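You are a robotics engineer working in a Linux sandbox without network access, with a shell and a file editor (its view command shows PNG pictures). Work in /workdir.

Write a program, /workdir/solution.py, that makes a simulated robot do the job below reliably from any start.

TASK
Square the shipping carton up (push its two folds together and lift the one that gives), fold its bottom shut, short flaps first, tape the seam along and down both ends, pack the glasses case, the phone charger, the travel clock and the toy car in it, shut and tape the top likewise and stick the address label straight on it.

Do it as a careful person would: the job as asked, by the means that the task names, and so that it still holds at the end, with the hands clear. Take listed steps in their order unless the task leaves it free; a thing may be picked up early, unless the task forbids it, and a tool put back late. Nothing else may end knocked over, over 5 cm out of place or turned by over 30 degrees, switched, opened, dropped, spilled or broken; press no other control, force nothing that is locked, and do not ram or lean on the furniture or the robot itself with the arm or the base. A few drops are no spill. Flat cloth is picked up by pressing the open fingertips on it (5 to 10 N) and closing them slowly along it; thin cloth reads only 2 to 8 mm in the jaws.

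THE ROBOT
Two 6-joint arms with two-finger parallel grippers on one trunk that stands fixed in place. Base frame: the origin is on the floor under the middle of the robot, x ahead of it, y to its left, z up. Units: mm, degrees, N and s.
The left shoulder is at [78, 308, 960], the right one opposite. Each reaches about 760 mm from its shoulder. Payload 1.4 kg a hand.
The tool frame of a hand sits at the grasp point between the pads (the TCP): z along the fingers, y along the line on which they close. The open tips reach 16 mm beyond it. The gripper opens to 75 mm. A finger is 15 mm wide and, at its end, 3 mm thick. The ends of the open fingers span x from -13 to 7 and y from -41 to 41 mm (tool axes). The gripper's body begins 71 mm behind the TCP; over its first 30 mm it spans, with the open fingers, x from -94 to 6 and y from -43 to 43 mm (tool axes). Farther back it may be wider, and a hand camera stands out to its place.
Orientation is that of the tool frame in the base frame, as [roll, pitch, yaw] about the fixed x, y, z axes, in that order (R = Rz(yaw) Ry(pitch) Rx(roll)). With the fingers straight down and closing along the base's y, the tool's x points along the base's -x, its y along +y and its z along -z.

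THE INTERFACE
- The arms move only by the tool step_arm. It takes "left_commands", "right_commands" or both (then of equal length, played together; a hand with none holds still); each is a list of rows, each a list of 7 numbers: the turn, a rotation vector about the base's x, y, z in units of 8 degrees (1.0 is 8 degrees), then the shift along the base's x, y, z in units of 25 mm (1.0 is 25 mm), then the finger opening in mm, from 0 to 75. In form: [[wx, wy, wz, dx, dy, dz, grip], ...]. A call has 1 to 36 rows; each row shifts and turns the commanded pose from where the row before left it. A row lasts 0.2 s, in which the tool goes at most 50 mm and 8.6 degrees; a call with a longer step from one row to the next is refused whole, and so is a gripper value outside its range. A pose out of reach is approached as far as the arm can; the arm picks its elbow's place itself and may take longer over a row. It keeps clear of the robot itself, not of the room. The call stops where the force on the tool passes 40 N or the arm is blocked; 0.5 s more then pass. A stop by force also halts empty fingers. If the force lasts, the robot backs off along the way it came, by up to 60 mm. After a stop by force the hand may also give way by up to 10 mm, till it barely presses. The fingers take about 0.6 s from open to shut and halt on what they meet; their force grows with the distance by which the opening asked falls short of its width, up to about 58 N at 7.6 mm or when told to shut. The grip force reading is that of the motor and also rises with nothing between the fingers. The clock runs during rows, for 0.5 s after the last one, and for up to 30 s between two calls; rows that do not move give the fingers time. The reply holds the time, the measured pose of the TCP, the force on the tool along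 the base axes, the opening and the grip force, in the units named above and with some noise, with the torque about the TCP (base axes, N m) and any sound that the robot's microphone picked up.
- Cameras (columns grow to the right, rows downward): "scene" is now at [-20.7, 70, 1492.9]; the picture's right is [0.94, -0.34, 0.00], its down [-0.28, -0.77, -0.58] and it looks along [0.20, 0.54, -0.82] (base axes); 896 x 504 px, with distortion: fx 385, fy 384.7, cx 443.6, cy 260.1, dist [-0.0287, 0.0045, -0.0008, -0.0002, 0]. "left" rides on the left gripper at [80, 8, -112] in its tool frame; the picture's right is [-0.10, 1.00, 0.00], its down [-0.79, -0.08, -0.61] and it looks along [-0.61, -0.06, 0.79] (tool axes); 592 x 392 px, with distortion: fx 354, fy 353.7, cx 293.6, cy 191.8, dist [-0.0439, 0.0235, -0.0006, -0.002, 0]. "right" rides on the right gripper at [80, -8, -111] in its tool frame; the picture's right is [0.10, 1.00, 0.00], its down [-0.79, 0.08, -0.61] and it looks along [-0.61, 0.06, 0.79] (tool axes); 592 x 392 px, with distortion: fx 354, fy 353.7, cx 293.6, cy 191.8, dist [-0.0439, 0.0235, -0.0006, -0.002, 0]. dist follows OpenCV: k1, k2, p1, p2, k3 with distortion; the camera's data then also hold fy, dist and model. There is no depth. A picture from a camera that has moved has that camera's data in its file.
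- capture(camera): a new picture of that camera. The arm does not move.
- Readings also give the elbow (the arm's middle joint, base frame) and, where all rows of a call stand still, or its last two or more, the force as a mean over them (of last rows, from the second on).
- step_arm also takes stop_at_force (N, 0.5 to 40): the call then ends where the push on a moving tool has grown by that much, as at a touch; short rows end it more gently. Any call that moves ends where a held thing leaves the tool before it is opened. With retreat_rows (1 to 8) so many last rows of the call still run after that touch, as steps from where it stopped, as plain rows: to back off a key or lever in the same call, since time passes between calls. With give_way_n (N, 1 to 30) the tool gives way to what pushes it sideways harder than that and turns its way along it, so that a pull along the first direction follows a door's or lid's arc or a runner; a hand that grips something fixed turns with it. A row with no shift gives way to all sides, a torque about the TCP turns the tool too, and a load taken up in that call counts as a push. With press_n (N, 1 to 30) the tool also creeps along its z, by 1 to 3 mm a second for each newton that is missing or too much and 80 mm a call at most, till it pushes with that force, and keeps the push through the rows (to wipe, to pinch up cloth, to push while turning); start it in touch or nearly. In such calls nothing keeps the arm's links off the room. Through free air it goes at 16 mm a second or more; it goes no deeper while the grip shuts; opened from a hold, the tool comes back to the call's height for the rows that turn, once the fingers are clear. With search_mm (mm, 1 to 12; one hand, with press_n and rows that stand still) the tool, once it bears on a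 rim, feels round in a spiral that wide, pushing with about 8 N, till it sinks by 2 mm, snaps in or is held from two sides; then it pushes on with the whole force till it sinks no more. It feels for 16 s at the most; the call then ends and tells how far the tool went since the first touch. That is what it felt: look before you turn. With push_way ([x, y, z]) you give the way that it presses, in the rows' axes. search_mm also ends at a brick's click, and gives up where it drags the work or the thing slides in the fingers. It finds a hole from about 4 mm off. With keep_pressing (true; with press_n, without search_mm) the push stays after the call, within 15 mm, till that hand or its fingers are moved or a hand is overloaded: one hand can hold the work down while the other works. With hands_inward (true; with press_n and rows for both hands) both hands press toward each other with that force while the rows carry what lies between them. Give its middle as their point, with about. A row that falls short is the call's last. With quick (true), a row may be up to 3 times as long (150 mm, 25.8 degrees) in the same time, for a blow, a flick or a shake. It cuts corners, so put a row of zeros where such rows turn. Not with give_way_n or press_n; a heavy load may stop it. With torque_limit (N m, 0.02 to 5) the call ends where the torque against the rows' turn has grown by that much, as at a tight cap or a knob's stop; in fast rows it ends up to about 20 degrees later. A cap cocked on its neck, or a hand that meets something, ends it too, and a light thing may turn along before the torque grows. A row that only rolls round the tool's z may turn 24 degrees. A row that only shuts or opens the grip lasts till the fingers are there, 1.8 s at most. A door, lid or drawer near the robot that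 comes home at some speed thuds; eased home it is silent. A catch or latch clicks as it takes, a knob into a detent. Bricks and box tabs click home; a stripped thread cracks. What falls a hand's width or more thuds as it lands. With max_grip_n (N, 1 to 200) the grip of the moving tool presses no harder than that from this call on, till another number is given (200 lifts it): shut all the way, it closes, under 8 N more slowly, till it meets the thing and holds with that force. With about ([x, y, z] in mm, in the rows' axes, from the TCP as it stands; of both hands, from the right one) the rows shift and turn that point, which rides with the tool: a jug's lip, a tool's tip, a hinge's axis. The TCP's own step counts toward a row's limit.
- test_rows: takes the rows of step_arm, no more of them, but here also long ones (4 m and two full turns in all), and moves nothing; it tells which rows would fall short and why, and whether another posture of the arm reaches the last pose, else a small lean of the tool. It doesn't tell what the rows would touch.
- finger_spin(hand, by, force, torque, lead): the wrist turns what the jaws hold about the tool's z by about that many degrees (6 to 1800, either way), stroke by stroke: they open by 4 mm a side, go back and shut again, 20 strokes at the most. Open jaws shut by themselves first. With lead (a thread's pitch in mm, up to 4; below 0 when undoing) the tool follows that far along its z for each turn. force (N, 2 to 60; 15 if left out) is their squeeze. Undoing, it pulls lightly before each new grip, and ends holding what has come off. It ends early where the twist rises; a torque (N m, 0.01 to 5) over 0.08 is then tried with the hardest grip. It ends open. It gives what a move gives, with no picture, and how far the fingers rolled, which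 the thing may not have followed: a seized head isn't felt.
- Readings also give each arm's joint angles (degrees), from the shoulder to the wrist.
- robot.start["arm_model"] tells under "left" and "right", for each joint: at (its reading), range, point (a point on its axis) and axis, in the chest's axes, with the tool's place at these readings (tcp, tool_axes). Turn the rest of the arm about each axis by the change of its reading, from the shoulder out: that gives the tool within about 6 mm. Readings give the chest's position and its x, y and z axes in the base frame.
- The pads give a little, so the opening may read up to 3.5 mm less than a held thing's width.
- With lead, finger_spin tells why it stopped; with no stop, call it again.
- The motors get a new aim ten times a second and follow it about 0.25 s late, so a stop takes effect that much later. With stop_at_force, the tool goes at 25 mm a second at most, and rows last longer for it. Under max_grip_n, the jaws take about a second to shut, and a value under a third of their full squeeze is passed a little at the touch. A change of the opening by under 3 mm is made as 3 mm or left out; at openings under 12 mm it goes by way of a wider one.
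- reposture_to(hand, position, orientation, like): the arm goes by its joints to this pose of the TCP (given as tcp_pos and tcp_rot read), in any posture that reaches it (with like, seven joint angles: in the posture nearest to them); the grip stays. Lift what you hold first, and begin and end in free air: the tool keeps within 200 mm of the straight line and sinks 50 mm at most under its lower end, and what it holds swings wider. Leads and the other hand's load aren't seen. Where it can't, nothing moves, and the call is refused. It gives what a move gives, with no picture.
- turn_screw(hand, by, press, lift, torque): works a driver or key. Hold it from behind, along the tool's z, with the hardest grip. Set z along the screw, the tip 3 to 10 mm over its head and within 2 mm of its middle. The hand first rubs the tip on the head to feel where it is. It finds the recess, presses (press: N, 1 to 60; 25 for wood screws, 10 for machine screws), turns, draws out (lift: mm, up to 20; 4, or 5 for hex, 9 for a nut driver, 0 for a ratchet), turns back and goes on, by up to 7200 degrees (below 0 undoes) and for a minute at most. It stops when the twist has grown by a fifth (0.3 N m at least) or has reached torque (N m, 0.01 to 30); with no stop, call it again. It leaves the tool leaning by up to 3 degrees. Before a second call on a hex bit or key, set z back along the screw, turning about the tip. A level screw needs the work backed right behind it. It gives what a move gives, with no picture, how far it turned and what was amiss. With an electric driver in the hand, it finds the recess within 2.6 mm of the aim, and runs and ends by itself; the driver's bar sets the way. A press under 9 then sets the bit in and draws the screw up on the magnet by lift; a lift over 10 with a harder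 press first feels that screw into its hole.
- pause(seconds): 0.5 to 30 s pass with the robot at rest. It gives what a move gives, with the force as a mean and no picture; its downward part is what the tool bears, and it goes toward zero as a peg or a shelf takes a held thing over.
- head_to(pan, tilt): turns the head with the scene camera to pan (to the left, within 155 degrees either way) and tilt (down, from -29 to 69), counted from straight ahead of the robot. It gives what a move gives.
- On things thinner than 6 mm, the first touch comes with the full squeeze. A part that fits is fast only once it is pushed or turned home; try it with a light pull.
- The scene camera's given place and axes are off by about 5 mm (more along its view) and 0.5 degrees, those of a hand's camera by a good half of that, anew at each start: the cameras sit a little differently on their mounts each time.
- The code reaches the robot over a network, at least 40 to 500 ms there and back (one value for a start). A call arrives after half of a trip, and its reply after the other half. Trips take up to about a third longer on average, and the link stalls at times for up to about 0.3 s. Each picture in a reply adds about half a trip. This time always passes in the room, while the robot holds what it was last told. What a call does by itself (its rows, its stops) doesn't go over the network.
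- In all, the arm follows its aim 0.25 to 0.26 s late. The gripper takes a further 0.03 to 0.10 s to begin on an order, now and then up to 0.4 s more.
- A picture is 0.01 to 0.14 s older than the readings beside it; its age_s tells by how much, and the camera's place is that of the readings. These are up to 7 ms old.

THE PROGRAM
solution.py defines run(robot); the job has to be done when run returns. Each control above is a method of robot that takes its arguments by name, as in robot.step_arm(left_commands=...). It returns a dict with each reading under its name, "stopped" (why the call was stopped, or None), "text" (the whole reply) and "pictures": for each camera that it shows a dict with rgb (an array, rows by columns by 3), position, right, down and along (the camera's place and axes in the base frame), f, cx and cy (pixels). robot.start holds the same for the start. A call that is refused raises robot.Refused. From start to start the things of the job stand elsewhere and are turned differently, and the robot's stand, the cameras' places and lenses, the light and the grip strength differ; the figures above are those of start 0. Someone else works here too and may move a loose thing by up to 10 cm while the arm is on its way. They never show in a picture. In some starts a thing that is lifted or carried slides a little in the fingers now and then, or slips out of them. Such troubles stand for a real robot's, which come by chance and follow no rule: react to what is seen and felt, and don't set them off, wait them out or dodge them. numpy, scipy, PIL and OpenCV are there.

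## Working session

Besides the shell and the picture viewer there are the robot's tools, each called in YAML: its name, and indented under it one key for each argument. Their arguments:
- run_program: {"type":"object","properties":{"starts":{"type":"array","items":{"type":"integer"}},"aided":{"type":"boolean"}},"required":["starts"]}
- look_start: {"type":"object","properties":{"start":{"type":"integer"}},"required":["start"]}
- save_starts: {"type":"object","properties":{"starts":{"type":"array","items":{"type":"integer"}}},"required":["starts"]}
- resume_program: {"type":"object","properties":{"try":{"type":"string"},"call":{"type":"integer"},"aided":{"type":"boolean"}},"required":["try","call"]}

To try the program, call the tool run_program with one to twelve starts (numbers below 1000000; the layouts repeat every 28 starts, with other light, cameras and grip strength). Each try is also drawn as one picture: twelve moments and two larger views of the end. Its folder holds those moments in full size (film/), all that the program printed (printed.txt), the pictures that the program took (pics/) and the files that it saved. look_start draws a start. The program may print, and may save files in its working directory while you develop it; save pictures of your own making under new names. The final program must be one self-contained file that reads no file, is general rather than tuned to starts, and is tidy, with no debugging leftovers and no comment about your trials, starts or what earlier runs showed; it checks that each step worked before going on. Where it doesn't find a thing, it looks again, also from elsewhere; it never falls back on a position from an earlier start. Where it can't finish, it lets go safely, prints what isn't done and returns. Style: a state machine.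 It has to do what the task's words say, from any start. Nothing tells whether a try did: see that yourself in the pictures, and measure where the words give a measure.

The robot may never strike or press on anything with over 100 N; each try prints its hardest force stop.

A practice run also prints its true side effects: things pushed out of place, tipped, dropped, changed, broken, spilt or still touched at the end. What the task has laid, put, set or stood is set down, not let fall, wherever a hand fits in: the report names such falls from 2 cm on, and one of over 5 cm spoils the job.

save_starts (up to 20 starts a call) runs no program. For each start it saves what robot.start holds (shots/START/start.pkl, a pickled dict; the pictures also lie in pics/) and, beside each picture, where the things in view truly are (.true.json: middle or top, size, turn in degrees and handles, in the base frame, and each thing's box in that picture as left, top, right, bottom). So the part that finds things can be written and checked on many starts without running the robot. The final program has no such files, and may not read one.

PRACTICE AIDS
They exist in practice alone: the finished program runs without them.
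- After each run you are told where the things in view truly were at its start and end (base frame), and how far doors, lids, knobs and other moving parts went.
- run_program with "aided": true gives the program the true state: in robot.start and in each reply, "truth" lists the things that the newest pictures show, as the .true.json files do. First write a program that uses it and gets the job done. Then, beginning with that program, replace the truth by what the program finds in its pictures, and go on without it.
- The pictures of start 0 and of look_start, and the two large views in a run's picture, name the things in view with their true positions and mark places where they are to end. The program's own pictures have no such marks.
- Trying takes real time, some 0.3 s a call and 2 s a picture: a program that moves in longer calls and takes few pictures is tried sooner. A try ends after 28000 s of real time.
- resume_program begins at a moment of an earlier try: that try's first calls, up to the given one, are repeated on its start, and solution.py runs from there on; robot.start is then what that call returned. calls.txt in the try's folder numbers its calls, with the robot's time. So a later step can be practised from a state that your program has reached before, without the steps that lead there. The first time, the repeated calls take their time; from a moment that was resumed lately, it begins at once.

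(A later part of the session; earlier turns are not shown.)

```bash
cd /workdir && wc -l src/*.py dev/*.py | tail -80 && cat src/a_maths.py src/b_arms.py
```

```text
   176 src/a_maths.py
   343 src/b_arms.py
    71 src/c_plan.py
   252 src/d_sight.py
   177 src/e_things.py
   184 src/f_moves.py
   181 src/g_job.py
     5 src/z_run.py
    42 dev/all.py
     9 dev/build.py
    21 dev/cam.py
    12 dev/crop.py
    26 dev/e18.py
    34 dev/e22.py
    19 dev/e23.py
    15 dev/e31.py
    15 dev/e33.py
    17 dev/e36.py
    26 dev/e39.py
    20 dev/e40.py
    18 dev/e42.py
    27 dev/e48.py
    29 dev/ed.py
    23 dev/gunlib.py
    87 dev/hooks.py
    21 dev/k1.py
    32 dev/k10.py
    19 dev/k2.py
    12 dev/k3.py
    14 dev/k4.py
    17 dev/k5.py
    37 dev/k6.py
    29 dev/k7.py
    30 dev/k8.py
    30 dev/k9.py
   116 dev/kin.py
    27 dev/mock.py
     5 dev/mock_eyes.py
    14 dev/mont.py
   169 dev/motion.py
     5 dev/p1.py
     9 dev/p2.py
    12 dev/p3.py
     5 dev/p4.py
    12 dev/p5.py
    14 dev/plane.py
    42 dev/shape.py
    58 dev/surv.py
    38 dev/surv2.py
    46 dev/surv3.py
    14 dev/surv4.py
    13 dev/t1.py
    12 dev/t2.py
    10 dev/t3.py
    16 dev/vk.py
     7 dev/x_data.py
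   122 dev/xlib.py
    48 dev/ylib.py
  2884 total
"""Erect, tape, pack, close and label a shipping carton with two soft arms.

The file has five parts: geometry, the arms, sight, the things of the job, and the
state machine that does the job. Units are mm, degrees and N, in the base frame.
"""
import copy
import itertools
import math
from dataclasses import dataclass, field, replace
from functools import cached_property, partial

import cv2
import numpy as np
from scipy.spatial.transform import Rotation

HANDS = ('left', 'right')
SIDE = {'left': 1.0, 'right': -1.0}
OTHER = {'left': 'right', 'right': 'left'}
X, Y, Z = np.eye(3)
NONE = np.zeros(3)
TABLE_TOP = 740.0


class Setback(Exception):
    """A step did not work out; it may be tried again."""


# ---------------------------------------------------------------- geometry

def vec(*values):
    return np.array(values, float)


def norm(v):
    return np.linalg.norm(v, axis=-1)


def unit(v):
    return v / norm(v)[..., None]


def dot(a, b):
    return (a * b).sum(axis=-1)


def cross(a, b):
    return a[..., [1, 2, 0]] * b[..., [2, 0, 1]] - a[..., [2, 0, 1]] * b[..., [1, 2, 0]]


def sin(angle):
    return np.sin(np.radians(angle))


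def cos(angle):
    return np.cos(np.radians(angle))


def atan2(y, x):
    return np.degrees(np.arctan2(y, x))


def wrap(angle, period=360.0):
    return (angle + period / 2) % period - period / 2


def heading(angle):
    return X * cos(angle) + Y * sin(angle)


def bearing(v):
    return atan2(v[1], v[0])


def from_rotvec(w):
    return cv2.Rodrigues(np.radians(w))[0] if w.ndim == 1 else Rotation.from_rotvec(np.radians(w)).as_matrix()


def rotvec(R):
    return np.degrees(Rotation.from_matrix(R).as_rotvec())


def rot(axis, angle):
    return from_rotvec(unit(axis) * angle)


def axes(z, x):
    """The frame whose z is given and whose x comes nearest to the given one."""
    z, x = np.broadcast_arrays(unit(z), x)
    y = unit(cross(z, x))
    return np.stack([cross(y, z), y, z], axis=-1)


def times(R, v):
    return (R @ v[..., None])[..., 0]


def leaning(toward, lean):
    """Downward, but for a lean toward a level direction."""
    return toward * sin(lean) - Z * cos(lean)


class Blocks:
    """Cuboids, each given by its middle, its axes and half of its sizes."""

    def __init__(self, *blocks):
        self.centre = np.array([block[0] for block in blocks], float).reshape(-1, 3)
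        self.R = np.array([block[1] for block in blocks], float).reshape(-1, 3, 3)
        self.half = np.array([block[2] for block in blocks], float).reshape(-1, 3)

    def __add__(self, other):
        blocks = copy.copy(self)
        blocks.centre, blocks.R, blocks.half = (np.concatenate(pair) for pair in (
            (self.centre, other.centre), (self.R, other.R), (self.half, other.half)))
        return blocks

    def placed(self, origin, R):
        blocks = copy.copy(self)
        blocks.centre, blocks.R = origin + self.centre @ R.T, R @ self.R
        return blocks

    def local(self, points):
        flat = points @ self.R.transpose(1, 0, 2).reshape(3, -1)
        return flat.reshape(points.shape[:-1] + (-1, 3)) - np.einsum('bi,bij->bj', self.centre, self.R)

    def world(self, index, points):
        return self.centre[index] + np.einsum('nij,nj->ni', self.R[index], points)

    def gaps(self, balls):
        """How far each ball (x, y, z, radius) is from the nearest block."""
        points = np.ascontiguousarray(balls[..., :3].reshape(-1, 3).T, np.float32)
        local = self.R.transpose(0, 2, 1).astype(np.float32) @ points
        local -= np.einsum('bi,bij->bj', self.centre, self.R)[..., None].astype(np.float32)
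        beyond = np.maximum(abs(local) - self.half[..., None].astype(np.float32), 0)
        return np.sqrt((beyond ** 2).sum(axis=1).min(axis=0, initial=1e6)).reshape(balls.shape[:-1]) - balls[..., 3]

    def depths(self, origin, rays):
        """How far each ray goes till it meets a block."""
        start = self.local(origin)
        speed = self.local(origin + rays) - start + 1e-9
        near = ((-np.sign(speed) * self.half - start) / speed).max(axis=-1)
        far = ((np.sign(speed) * self.half - start) / speed).min(axis=-1)
        return np.where((near < far) & (near > 0), near, 1e5).min(axis=-1, initial=1e5)

    def edge_points(self, spacing):
        """Points along all edges: the block of each, and its place and direction in that block's axes."""
        index, points, along = [], [], []
        for b, half in enumerate(self.half):
            for axis, signs in itertools.product(range(3), itertools.product((-1, 1), repeat=2)):
                count = round(2 * half[axis] / spacing)
                for k in range(count):
                    points.append(half * (signs[:axis] + ((2 * k + 1) / count - 1,) + signs[axis:]))
                index += [b] * count
                along += [axis] * count
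        return np.array(index), np.array(points), np.eye(3)[along]

    def balls(self, spacing=30.0):
        """Tiny balls along the edges, to test these blocks against others."""
        points = self.world(*self.edge_points(spacing)[:2])
        return np.c_[points, np.zeros(len(points))]


def upright(centre, size, yaw=0.0):
    return centre, rot(Z, yaw), vec(*size) / 2


def carried(balls, p, R):
    """Balls given in a tool's axes, with the tool at one pose or many."""
    centres = p[..., None, :] + balls[:, :3] @ np.swapaxes(R, -1, -2)
    return np.concatenate([centres, np.broadcast_to(balls[:, 3:], centres.shape[:-1] + (1,))], axis=-1)


def gaps_between(a, b):
    """For each ball of a, its distance from the nearest of b."""
    p, q = a[..., :3], b[..., :3]
    square = dot(p, p)[..., :, None] + dot(q, q)[..., None, :] - 2 * p @ np.swapaxes(q, -1, -2)
    return (np.sqrt(abs(square)) - b[..., None, :, 3]).min(axis=-1) - a[..., 3]
# ---------------------------------------------------------------- the arms

UPPER, FORE, FORE_SKEW, WRIST, HAND, CRANK, HUB = 264.0, 252.2, 13.76, 73.9, 166.5, 44.0, 20.0
Q_LOW = vec(-148, -88, 19, -88, 2, -118)
Q_HIGH = vec(173, 118, 175, 88, 178, 118)
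STIFFNESS = vec(80, 80, 80, 10, 10, 10)          # N m per radian
SLACK = vec(0.2, 0.7, 0.45, 0.3, 0.4, 0.33)      # friction holds each joint back by so much
LASH = vec(0.17, 0.05, 0, 0.03, 0.05, 0)         # each link trails its motor by so much
TIP = vec(0, 0, 16)
PARKED = vec(-5, -30, 80, 50, 90, 0)

FINGER_BALLS = np.array([(2, 2, 11, 5), (-1, 3, 2, 7), (-4, 5, -10, 10), (-7, 7, -28, 13), (-28, 7, -30, 13),
                         (-10, 10, -54, 16), (-45, 10, -48, 16), (-80, 10, -58, 17)], float)
HAND_BALLS = np.array([(x, y, -88, 19) for x in (-12, -44, -76) for y in (-26, 0, 26)]
                      + [(-44, 0, -125, 32), (-44, 0, -170, 36), (80, 0, -112, 20), (45, 0, -118, 11),
                         (18, 0, -122, 11)], float)
TRUNK = Blocks(upright((35, 0, 875), (250, 820, 40)), upright((-10, 0, 1200), (90, 90, 640)))
TABLE = Blocks(upright((500, 0, TABLE_TOP - 100), (3000, 3000, 200)))


class Chain:
    """An arm's kinematics, with the faults of its joints' zeros and of its footing."""

    def __init__(self, hand, faults=(0,) * 11):
        faults = np.array(faults, float)
        self.side = SIDE[hand]
        self.zero = faults[:6]
        self.foot = vec(60, 300 * self.side, 960) + faults[6:9]
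        self.tilt = from_rotvec(vec(*faults[9:], 0))

    def joints(self, p, R):
        """The joint angles for tool poses; out of reach, the elbow's angle runs on below its range."""
        z, x = R[..., 2] @ self.tilt, R[..., 0] @ self.tilt
        c = (p - self.foot) @ self.tilt - HAND * z - CRANK * x
        radial = unit(c * (1, 1, 0))
        aside = np.degrees(np.arcsin(np.clip(dot(z, cross(Z, radial)), -1, 1)))
        pitch = atan2(dot(z, radial), z[..., 2]) % 360
        under = cos(pitch)[..., None] * radial - sin(pitch)[..., None] * Z
        roll = atan2(dot(cross(under, x), z), dot(under, x))
        out, up = dot(c, radial) - HUB - WRIST * sin(pitch), c[..., 2] - WRIST * cos(pitch)
        span = np.hypot(out, up)
        bend = np.degrees(np.arccos(np.clip((span ** 2 - UPPER ** 2 - FORE ** 2) / (2 * UPPER * FORE), -1, 1)))
        shoulder = atan2(out, up) - atan2(FORE * sin(bend), UPPER + FORE * cos(bend))
        elbow = bend + FORE_SKEW
        return np.stack([-self.side * atan2(c[..., 1], c[..., 0]), shoulder,
                         elbow - np.maximum(0, span - UPPER - FORE), pitch - shoulder - elbow,
                         90 + self.side * aside, -self.side * roll], axis=-1) - self.zero

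    def links(self, q):
        """Shoulder, elbow, wrist and the wrist's centre, the way its motor stands out, and the tool's pose."""
        swing, shoulder, elbow, wrist, aside, roll = np.moveaxis(q + self.zero, -1, 0)[..., None]
        ahead, left, up = self.tilt.T
        radial = cos(swing) * ahead - self.side * sin(swing) * left
        across = cross(up, radial)
        pitch, aside, roll = shoulder + elbow + wrist, self.side * (aside - 90), -self.side * roll
        points = [self.foot + HUB * radial]
        for length, angle in ((UPPER, shoulder), (FORE, shoulder + elbow - FORE_SKEW), (WRIST, pitch)):
            points.append(points[-1] + length * (sin(angle) * radial + cos(angle) * up))
        under = cos(pitch) * radial - sin(pitch) * up
        z = cos(aside) * (sin(pitch) * radial + cos(pitch) * up) + sin(aside) * across
        x = cos(roll) * under + sin(roll) * cross(z, under)
        return (*points, -under, points[-1] + HAND * z + CRANK * x, np.stack([x, cross(z, x), z], axis=-1))

    def pose(self, q):
        return self.links(q)[-2:]

    def jacobian(self, q):
        """Shift (mm) and turn (rad) of the tool for a radian of each joint."""
        p, R = self.pose(q + np.vstack([np.zeros(6), np.degrees(np.eye(6) * 1e-4)]))
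        turn = R[1:] @ R[0].T
        return np.c_[p[1:] - p[0], turn[:, 2, 1], turn[:, 0, 2], turn[:, 1, 0]].T / 1e-4

    def balls(self, q, grip):
        """The arm as balls (x, y, z, radius), from the fingertips back."""
        shoulder, elbow, wrist, centre, out, p, R = self.links(q)
        finger = FINGER_BALLS + vec(0, grip / 2, 0, 0)
        fingers = np.stack([finger, finger * (1, -1, 1, 1)], axis=1).reshape(-1, 4)
        rest = [(centre + 65 * out, 36), (wrist + 45 * out + 0.27 * (centre - wrist), 30)]
        rest += [(wrist + (elbow - wrist) * s, 42) for s in (0, 0.25, 0.5, 0.75, 1)]
        rest += [(elbow + (shoulder - elbow) * s, 42) for s in (0.25, 0.5)]
        rest = np.stack([np.insert(point, 3, radius, axis=-1) for point, radius in rest], axis=-2)
        return np.concatenate([carried(np.vstack([fingers, HAND_BALLS]), p, R), rest], axis=-2)


@dataclass
class Aim:
    """Where a point of the tool is to be, and with what force it is to push there; near is what it works on."""
    point: np.ndarray
    R: np.ndarray
    at: np.ndarray = field(default_factory=NONE.copy)
    push: np.ndarray = field(default_factory=NONE.copy)
    grip: float = None
    near: Blocks = field(default_factory=Blocks)

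    @property
    def tcp(self):
        return self.point - times(self.R, self.at)

    @property
    def wrench(self):
        return np.r_[self.push, cross(self.R @ self.at, self.push)]

    def by(self, shift=NONE, **changes):
        return replace(self, point=self.point + shift, **changes)


@dataclass
class Load:
    """What a hand carries, in the tool's axes."""
    weight: float = 0.0
    centre: np.ndarray = field(default_factory=NONE.copy)
    balls: np.ndarray = field(default_factory=lambda: np.zeros((0, 4)))


class Arm:
    """One arm's state, and the rows that bring its soft joints to an aim."""

    def __init__(self, hand, reply):
        self.hand = hand
        self.nominal = self.chain = Chain(hand)
        self.lag = np.zeros(6)
        self.load = Load()
        self.read(reply)
        self.grip = min(75, round(self.width))
        self.forget()

    def read(self, reply):
        R = Rotation.from_euler('xyz', reply[self.hand + '_tcp_rot'], degrees=True).as_matrix()
        self.reading = (vec(*reply[self.hand + '_tcp_pos']), R)
        self.q = self.nominal.joints(*self.reading) - self.lag
        self.force = vec(*reply[self.hand + '_force'])
        self.width = reply[self.hand + '_width']

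    def here(self, at=NONE):
        p, R = self.chain.pose(self.q)
        return Aim(p + R @ at, R, at)

    def joints(self, aim):
        return self.chain.joints(aim.tcp, aim.R)

    def posture(self, q):
        return Aim(*self.chain.pose(q))

    def balls(self, q, grip=None, load=None):
        balls, load = self.chain.balls(q, max(self.width, self.grip) if grip is None else grip), load or self.load
        if len(load.balls):
            balls = np.concatenate([balls, carried(load.balls, *self.chain.pose(q))], axis=-2)
        return balls

    def forget(self):
        """After a stop the robot commands the pose that the tool has got to."""
        self.aim = self.here()
        self.way = np.zeros(6)
        self.bias = np.zeros(6)
        self.command = self.nominal.pose(self.q + self.lag + self.give(self.q, self.aim.R, np.zeros(6)))

    def give(self, q, R, wrench):
        """How far the joints yield to the load in the hand and to a push."""
        lift = Z * self.load.weight
        wrench = wrench + np.r_[lift, cross(R @ self.load.centre, lift)]
        if not wrench.any():
            return np.zeros(6)
        return np.degrees(self.chain.jacobian(q).T @ wrench / 1000 / STIFFNESS)

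    def rows_needed(self, aim, step, turn):
        return max(norm(aim.tcp - self.aim.tcp) / step, norm(rotvec(aim.R @ self.aim.R.T)) / turn,
                   norm(aim.push - self.aim.push) / 2.5, 1)

    def rows_to(self, aim, count):
        old, old_grip, rows = self.aim, self.grip, []
        begin, swing = old.tcp + old.R @ aim.at, rotvec(aim.R @ old.R.T)
        last = self.joints(old)
        for s in np.arange(1, count + 1) / count:
            R = from_rotvec(swing * s) @ old.R
            q = self.chain.joints(begin + (aim.point - begin) * s - R @ aim.at, R)
            self.way = np.clip(self.way + (q - last) / 0.15, -1, 1)
            self.lag = np.clip(self.lag + q - last, -LASH, LASH)
            if aim.grip is not None:
                self.grip = old_grip + (aim.grip - old_grip) * s
            wrench = old.wrench + (aim.wrench - old.wrench) * s
            wanted = q + self.lag + self.bias + SLACK * self.way + self.give(q, R, wrench)
            rows.append(self.row_to(*self.nominal.pose(np.clip(wanted, Q_LOW, Q_HIGH))))
            last = q
        self.aim = replace(aim, grip=None)
        return rows

    def row_to(self, p, R):
        shift, swing = p - self.command[0], rotvec(R @ self.command[1].T)
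        share = min(1.0, 49 / max(norm(shift), 1e-9), 8.5 / max(norm(swing), 1e-9))
        self.command = (self.command[0] + shift * share, from_rotvec(swing * share) @ self.command[1])
        return [float(value) for value in (*swing * share / 8, *shift * share / 25, np.clip(self.grip, 0, 75))]

    def correct(self):
        """Shift the command by what the joints have missed, and by their slack where they must turn back."""
        miss = self.joints(self.aim) - self.q
        way = np.sign(miss) * (abs(miss) > 0.06)
        self.bias = np.clip(self.bias + miss * abs(way), -2.0, 2.0)
        self.way = np.where(way * self.way < 0, 0.5 * way, self.way)

    def miss(self):
        return self.here(self.aim.at).point - self.aim.point

    def is_there(self, tolerance):
        return max(norm(self.miss()), norm(rotvec(self.aim.R @ self.here().R.T))) < tolerance


def joint_room(q):
    """By how much the joint nearest to its end stays clear of it."""
    return np.minimum(q - Q_LOW, Q_HIGH - q).min(axis=-1)


def joint_line(a, b, step):
    return np.linspace(a, b, max(2, math.ceil(abs(b - a).max() / step) + 1))


def find_route(start, goal, is_free):
    """Postures between which straight moves of the joints are free; two trees grow till they meet."""
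    if is_free(start, goal):
        return [start, goal]
    rng = np.random.default_rng(0)
    trees = [[[start]], [[goal]]]
    for k in range(500):
        grown, other = trees[k % 2], trees[1 - k % 2]
        target = rng.dirichlet((0.6, 0.6, 0.6)) @ [start, goal, PARKED] + rng.normal(0, 5 + k / 15, 6)
        target = np.clip(target, Q_LOW + 3, Q_HIGH - 3)
        branch = min(grown, key=lambda path: norm(path[-1] - target))
        target = branch[-1] + (target - branch[-1]) * min(1, rng.uniform(8, 50) / norm(target - branch[-1]))
        if not is_free(branch[-1], target):
            continue
        grown.append(branch + [target])
        partner = min(other, key=lambda path: norm(path[-1] - target))
        if is_free(target, partner[-1]):
            path = (grown[-1] + partner[::-1])[::1 if k % 2 == 0 else -1]
            route, reached = [start], 0
            while reached < len(path) - 1:
                reached = next((j for j in range(len(path) - 1, reached + 1, -1)
                                if is_free(path[reached], path[j])), reached + 1)
                route.append(path[reached])
            return route
    raise Setback('the arm has no free way')


class Body:
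    """Both arms."""

    def __init__(self, robot):
        self.robot = robot
        self.arms = {hand: Arm(hand, robot.start) for hand in HANDS}
        self.left, self.right = self.arms.values()
        self.heard = ''

    def take(self, reply):
        for arm in self.arms.values():
            arm.read(reply)
        self.heard += ' '.join(line for line in reply['text'].split('\n') if 'heard' in line)
        return reply

    def move(self, left=None, right=None, step=30.0, turn=6.0, rest=0, **options):
        """Lead the hands through their aims, in time with each other; tell why the robot stopped, if it did."""
        paths = {self.arms[hand]: [path] if isinstance(path, Aim) else list(path)
                 for hand, path in zip(HANDS, (left, right)) if path}
        rows = {arm: [] for arm in paths}
        for k in range(max(map(len, paths.values()))):
            aims = {arm: path[min(k, len(path) - 1)] for arm, path in paths.items()}
            count = math.ceil(max(arm.rows_needed(aim, step, turn) for arm, aim in aims.items()))
            for arm, aim in aims.items():
                rows[arm] += arm.rows_to(aim, count)
        for arm in rows:
            rows[arm] += [arm.row_to(*arm.command)] * rest
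        stopped = None
        for k in range(0, len(rows[arm]), 36):
            part = {arm.hand + '_commands': rows[arm][k:k + 36] for arm in rows}
            reply = self.take(self.robot.step_arm(**part, **options))
            stopped = reply['stopped'] or ('out of reach' if 'out of reach' in reply['text'] else None)
            if stopped:
                break
        if stopped or 'stop_at_force' in options:
            for arm in self.arms.values():
                arm.forget()
        return stopped

    def go(self, **move):
        """A move that must not be stopped."""
        stopped = self.move(**move)
        if stopped:
            raise Setback(f'the arm was stopped ({stopped})')

    def settle(self, *hands, tolerance=1.2):
        """Bring hands that are in free air exactly to their aims."""
        for _ in range(4):
            astray = [self.arms[hand] for hand in hands if not self.arms[hand].is_there(tolerance)]
            if not astray:
                return
            for arm in astray:
                arm.correct()
            self.go(**{arm.hand: arm.aim for arm in astray})

    def reach(self, tolerance=1.2, step=30.0, **paths):
        self.go(step=step, **paths)
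        self.settle(*paths, tolerance=tolerance)

    def feel(self, way, **aims):
        """Press lightly on a surface at each aim; tell by how much it lies off the aim."""
        self.go(step=5, **{hand: aim.by(way * 2, push=way * 4) for hand, aim in aims.items()})
        return {hand: way * dot(self.arms[hand].here(aim.at).point - aim.point, way) for hand, aim in aims.items()}

    def set_grip(self, force=200, **openings):
        for hand, opening in openings.items():
            self.arms[hand].grip = opening
        self.move(rest=2, max_grip_n=force, **{hand: self.arms[hand].aim for hand in openings})

    def clearance(self, obstacles, **postures):
        """For each ball of the arms at these postures, its distance from the obstacles and from the other arm."""
        balls = {hand: arm.balls(postures.get(hand, arm.q)) for hand, arm in self.arms.items()}
        return np.concatenate([np.minimum((obstacles + TABLE).gaps(balls[hand]),
                                          gaps_between(balls[hand], balls[OTHER[hand]])) for hand in postures], axis=-1)

    def travel(self, obstacles, **goals):
        """Take hands to their goals through free air: together if the straight way is free, else one by one."""
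        starts = {hand: self.arms[hand].joints(self.arms[hand].aim) for hand in goals}
        ends = {hand: self.arms[hand].joints(goal) for hand, goal in goals.items()}
        start, end = (np.concatenate(list(postures.values())) for postures in (starts, ends))
        at_start, at_end = self.clearance(obstacles, **starts), self.clearance(obstacles, **ends)

        def is_free(a, b):
            line = joint_line(a, b, 2.0)
            wanted = np.minimum(at_start + 0.7 * norm(line - start)[:, None], at_end + 0.7 * norm(line - end)[:, None])
            found = self.clearance(obstacles, **dict(zip(goals, np.hsplit(line, len(goals)))))
            return bool((found > np.minimum(wanted - 3, 22)).all())

        if len(goals) > 1 and not is_free(start, end):
            for hand in sorted(goals, key=lambda hand: -self.clearance(Blocks(), **{hand: ends[hand]}).min()):
                self.travel(obstacles, **{hand: goals[hand]})
            return
        route = find_route(start, end, is_free)
        line = np.vstack([joint_line(a, b, 0.3) for a, b in zip(route, route[1:])])
        lines = dict(zip(goals, np.hsplit(line, len(goals))))
        poses = [self.arms[hand].chain.pose(lines[hand]) for hand in goals]
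        rows = np.max([np.maximum(norm(np.diff(p, axis=0)) / 40, norm(rotvec(R[1:] @ R[:-1].transpose(0, 2, 1))) / 7.2)
                       for p, R in poses], axis=0).cumsum()
        marks = np.searchsorted(rows, np.arange(0.5, rows[-1] - 0.3))
        self.go(step=48, turn=8.4, **{hand: [*map(self.arms[hand].posture, lines[hand][marks]), goals[hand].by(grip=None)]
                                      for hand in goals})
```

```bash
cd /workdir && cat src/c_plan.py src/f_moves.py
```

```text
# ---------------------------------------------------------------- planning

AMPLE, SCANT = 25.0, 6.0                         # room beyond which more is no better, and the least that will do
# How much nearer than the forearm each ball may come to the work: the fingertips touch it.
LEEWAY = np.r_[np.repeat((99, 99, 22, 17, 15, 14, 14, 14), 2), [12] * (len(HAND_BALLS) + 2), [0] * 7]


class Ways:
    """The paths that a hand may take: a function of some numbers, and the lowest, best and highest of each."""

    def __init__(self, path, *ranges, load=None):
        self.path, self.load = path, load
        self.low, self.best, self.high = np.array(ranges, float).T

    def draw(self, rng, about, spread, count=300):
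        reach = (self.high - self.low) * spread
        low, high = np.maximum(self.low, about - reach), np.minimum(self.high, about + reach)
        return np.vstack([about, rng.uniform(low, high, (count, len(about)))])

    def oddness(self, numbers):
        return 16 * (((numbers - self.best) / (self.high - self.low + 1e-9)) ** 2).sum(axis=1)


@dataclass
class Choice:
    """One of a hand's ways, and the room that it leaves to joint limits, obstacles and the other arm."""
    ways: Ways
    numbers: np.ndarray
    room: float = -1e3
    merit: float = -1e3
    balls: np.ndarray = None

    @property
    def aims(self):
        return self.ways.path(*self.numbers)


def choose(arm, ways, numbers, obstacles, other):
    """The best of some ways, given the other arm's balls at each aim of its path."""
    aims = ways.path(*numbers.T[..., None])
    q = np.stack([np.broadcast_to(arm.joints(aim), (len(numbers), 6)) for aim in aims], axis=1)
    room = np.minimum((q - Q_LOW) * (3, 3, 0.9, 3, 3, 3), (Q_HIGH - q) * 3).min(axis=(1, 2), initial=AMPLE)
    kept = np.argsort(-np.minimum(room + AMPLE * (np.arange(len(room)) == 0), 12), kind='stable')[:50]
    numbers, q, room = numbers[kept], q[kept], room[kept]
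    balls = []
    for k, aim in enumerate(aims):
        balls.append(arm.balls(q[:, k], aim.grip, ways.load))
        near = (aim.near + TABLE).gaps(balls[-1][:, :len(LEEWAY)]) + LEEWAY
        room = np.minimum(room, np.minimum(near.min(axis=1), obstacles.gaps(balls[-1]).min(axis=1)))
    balls = np.stack(balls, axis=1)
    if other is not None:
        room = np.minimum(room, gaps_between(balls, other).min(axis=(1, 2)) - 6)
    merit = room - ways.oddness(numbers)
    best = merit.argmax()
    return Choice(ways, numbers[best], room[best], merit[best], balls[best])


def plan(body, obstacles, ways, spreads=(1, 1, 0.3, 0.1)):
    """A choice for each hand that has ways; the hands choose in turn, ever nearer to their last choice."""
    rng = np.random.default_rng(0)
    chosen = {hand: Choice(ways[hand], ways[hand].best) for hand in ways}
    for spread, hand in itertools.product(spreads, ways):
        idle = body.arms[OTHER[hand]]
        other = chosen[idle.hand].balls if idle.hand in ways else idle.balls(idle.q)
        numbers = ways[hand].draw(rng, chosen[hand].numbers, spread)
        chosen[hand] = choose(body.arms[hand], ways[hand], numbers, obstacles, other)
    return chosen


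def least(chosen, measure='room'):
    return min(getattr(choice, measure) for choice in chosen.values())
# ---------------------------------------------------------------- how the hands may do each step
# Each function here gives, for one or both hands, the ways among which the planner chooses.

SQUEEZE = 7.0                                    # with which the hands carry the carton between them
# The leading fingertip's way in creasing a short flap: inside the hinge, below it, and the jaws' opening.
DEEP_CREASE = (42, 25, 60), (32, 42, 40), (27, 44, 30)
SHALLOW_CREASE = (44, 18, 66), (42, 28, 58), (40, 33, 52)
GUN_HOLD, GUN_ROLLER = vec(-55, -17, 29), vec(143, -52, 29)
GUN_BALLS = np.array([(*vec(35, 8, 29) + 30 * heading(angle), 30) for angle in range(0, 360, 60)]
                     + [(143, -52, z, 13) for z in (13, 29, 45)] + [(125, -30, 13, 14), (125, -30, 45, 14), (100, -25, 29, 26)]
                     + [(x, -17, 29, 17) for x in range(-140, -20, 25)] + [(x, -48, 3, 6) for x in range(-30, 120, 36)], float)


def dragging(carton, goal):
    """Both hands press on the flat carton and slide it."""
    def path(side, apart, across, lean, toward, roll):
        R = axes(leaning(heading(toward), lean), heading(toward + roll))
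        spot = X * -side * apart + Y * across + Z * 11
        begin, end = (at.centre + times(at.R, spot) for at in (carton, goal))
        pull = 3 * (end - begin) / (norm(end - begin)[..., None] + 10)
        return [Aim(point, rot(Z, at.yaw - carton.yaw) @ R, TIP, push, 0)
                for at, point, push in ((carton, begin + Z * 35, NONE), (carton, begin, Z * -6), (goal, end, pull - Z * 6),
                                        (goal, end, Z * -2), (goal, end + Z * 35, NONE))]

    return {hand: Ways(partial(path, SIDE[hand]), (80, 120, 150), (-35, 0, 35), (0, 0, 40), (-70, 0, 70),
                       (90, 180, 270)) for hand in HANDS}


def pin(carton, lean, depth, aside):
    """Shut fingertips on the strip of the flat carton's lower layer that shows in front of the short flap."""
    u, v, _ = carton.R.T
    point = carton.flap(3).point(0, FLAP - depth, -BOARD / 2, 15)
    return Aim(point, axes(leaning(v, lean) + u * sin(aside), -u), TIP, grip=0)


def on_fold(carton, corner, lean, aside):
    """An open hand's lower fingertip behind the right fold, when the walls have opened so far."""
    u, v, _ = carton.R.T
    foot = carton.point((LENGTH - WIDTH * cos(carton.corner)) / 2, -28, 2)
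    out = (WIDTH - 3) * cos(corner) + max(0, corner - 60) * 0.25
    up = WIDTH * sin(corner) - min(corner / 4, 13)
    return Aim(foot + u * out + Z * up, axes(leaning(-u, lean) + v * sin(aside), -v), TIP - Y * 38, grip=75)


def squaring(carton):
    """The left hand holds the lower layer down, the right pushes its fold toward the other and lifts it."""
    u, v, _ = carton.R.T

    def opened(corner):
        return replace(carton, corner=corner).moved(u * WIDTH / 2 * (cos(corner) - cos(carton.corner))).blocks

    def left(lean, aside):
        return [pin(carton, 28, -20, aside), pin(carton, 28, 5, aside).by(near=opened(22)), pin(carton, lean, -20, aside),
                *(pin(carton, lean, lean / 4, aside).by(near=opened(corner)) for corner in (50, 90, 135))]

    def right(*lean):
        return [on_fold(carton, 0, *lean).by(u * 20), on_fold(carton, 22, *lean), on_fold(carton, 0, *lean),
                *(on_fold(carton, corner, *lean) for corner in (50, 90, 150))]

    return {'left': Ways(left, (32, 46, 55), (-5, 0, 35)), 'right': Ways(right, (18, 25, 40), (-10, 0, 40))}


def carrying(carton, goal, side):
    """Open fingertips on two opposite walls lift the carton to its goal, which may be a quarter turn on."""
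    carton = replace(carton, corner=90)
    (middle, frame), (end, last) = carton.frame, replace(goal, corner=90).frame
    swing, tips = rotvec(last @ frame.T), goal.lying != carton.lying

    def path(wall, into, round_wall, face, along):
        flap = carton.flap(wall)
        down = Z * -cos(round_wall) + cross(flap.inward, Z) * sin(round_wall)
        R = axes(down * cos(into) + flap.inward * sin(into), down * -np.sign(face))
        spot = (flap.hinge + carton.flap(wall, -1).hinge) / 2 - flap.inward * 5 + flap.along * along - middle
        aims = []
        for share, up, off in ((0, 0, 35), (0, 0, 3), (0, 0, 0), (0, 12, 0), (0.25, 12 + 32 * tips, 0), (0.5, 12 + 42 * tips, 0),
                               (0.75, 12 + 32 * tips, 0), (1, 12, 0), (1, -2, 0), (1, 0, 3), (1, 0, 30)):
            turn = from_rotvec(swing * share)
            point = middle + (end - middle) * share + Z * up + times(turn, spot - flap.inward * off)
            aims.append(Aim(point, turn @ R, TIP, turn @ flap.inward * (0 if off else SQUEEZE), 75))
        aims[2].near = carton.blocks
        return aims

    return {hand: Ways(partial(path, wall), (10, 60, 80), (-120, 0, 120), (-1, 0.01, 1), (0, 0, 0))
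            for hand, wall in (('left', (side + 2) % 4), ('right', side))}


def tipping(carton):
    return carrying(carton, carton.tipped(), 0)


def with_flaps(carton, **angles):
    """The carton with its upper flaps at these angles: short and long, or far and near for one long flap."""
    names = (('short',), ('far', 'long'), ('short',), ('near', 'long'))
    return replace(carton, upper=tuple(next((angles[name] for name in own if name in angles), old)
                                       for own, old in zip(names, carton.upper)))


def folding_short(carton, shallow=None):
    """An open hand's leading finger folds a short flap in; astride the wall, the jaws then crease it beyond flat."""
    near = with_flaps(carton, short=170).blocks

    def path(side, into, across, face):
        flap = carton.flap(side)
        closing = flap.radial(90 - into)
        z = times(rot(closing, across), flap.radial(180 - into))
        R = axes(z, cross(closing * np.sign(face), z))

        def tip(point, push=NONE, grip=75):
            return Aim(point, R, TIP + Y * np.sign(face) * grip / 2, push, grip, near)

        crease = SHALLOW_CREASE if side == shallow else DEEP_CREASE
        return [tip(flap.point(0, 58, 32)),
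                *(tip(flap.point(angle, 58 - angle / 12, 6), flap.normal(angle) * -3.5) for angle in (0, 30, 60, 90)),
                *(tip(flap.point(90, inside, -below), Z * -4, grip) for inside, below, grip in crease),
                tip(flap.point(90, 42, -25), grip=64), tip(flap.point(90, 45, 30)), tip(flap.point(90, -30, 45))]

    return {hand: Ways(partial(path, side), (0, 12, 22), (-50, 0, 50), (-1, 0.01, 1))
            for hand, side in zip(HANDS, (2, 0))}


def folding_long(carton, along=0.0):
    """Shut fingertips fold a long flap down; it takes most force where it rides up on the short flaps."""
    shut = with_flaps(carton, short=90, long=90).blocks

    def path(side, into, across, roll):
        flap = carton.flap(side)
        R = axes(leaning(flap.inward, into) + flap.along * np.tan(np.radians(across)), heading(roll))
        return [Aim(flap.point(angle, 60, off) + carton.R[:, 0] * along, R, TIP, flap.normal(angle) * -force, 0,
                    shut + Blocks(flap.block(angle)))
                for angle, off, force in ((0, 30, 0), (0, 6, 4), (15, 6, 6), (33, 6, 10), (48, 6, 8), (68, 6, 7), (89, 6, 7))]

    return {hand: Ways(partial(path, side), (0, 25, 50), (-45, 0, 45), (0, 180, 360))
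            for hand, side in zip(HANDS, (1, 3))}


class GunGrip:
    """The tape gun in the left hand, whose fingers slant along the handle toward the roller."""

    def __init__(self, slant):
        self.tool = axes(leaning(X, slant), -X)

    def in_tool(self, point):
        return times(np.swapaxes(self.tool, -1, -2), point - GUN_HOLD)

    def lying(self, gun):
        return Aim(gun.point(*GUN_HOLD), gun.R @ self.tool)

    def rolling(self, point, ahead, lean, push=NONE):
        """With the roller's middle at a point, and the handle leaning ahead from the upright."""
        down = leaning(-ahead, lean)
        across = cross(Z, ahead)
        gun = np.stack(np.broadcast_arrays(down, cross(across, down), across), axis=-1)
        return Aim(point, gun @ self.tool, self.in_tool(GUN_ROLLER), push, 0)

    @property
    def load(self):
        return Load(5.4, self.in_tool(vec(25, -2, 29)), np.c_[self.in_tool(GUN_BALLS[:, :3]), GUN_BALLS[:, 3]])


def on_seam(carton, along, up):
    return carton.frame[0] + carton.R @ vec(along, 0, LONG_HINGE + BOARD / 2 + up)


def holding_shut(carton, along, lean, toward, face):
    """Open fingertips bring both long flaps down, one on either side of the seam."""
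    way = heading(carton.yaw + toward)
    R = axes(leaning(way, lean), way * -np.sign(face))
    return [Aim(on_seam(carton, 0, up) + carton.R[:, 0] * along, R, TIP, Z * -force, grip, with_flaps(carton, long=angle).blocks)
            for up, grip, force, angle in ((62, 75, 0, 50), (30, 72, 6, 60), (15, 60, 12, 75), (3, 50, 17, 90))]


def taping(carton, grip):
    """The roller goes up the far end, along the seam and down the near end, while the other hand holds the flaps."""
    ahead = -carton.R[:, 0]

    def gun(lean):
        return [grip.rolling(on_seam(carton, along, up), ahead, tilt + 0 * lean)
                for along, up, tilt in ((150, -45, lean), (126, -45, lean), (126, 20, lean), (80, 12, lean))]

    def gun2(lean):
        return [grip.rolling(on_seam(carton, along, up), ahead, tilt + 0 * lean)
                for along, up, tilt in ((-126, 12, 56), (-126, -48, 56), (-130, -48, 33))]
    return {'left': Ways(lambda lean: gun(lean) + gun2(lean), (15, 35, 47), load=grip.load),
            'right': Ways(lambda *n: (lambda h: [h[-1]] * 4 + [h[0].by(carton.R[:, 0] * 170)] * 3)(holding_shut(carton, *n)), (-98, -85, -50), (45, 65, 80), (0, 35, 55), (1, 1, 1))}
```

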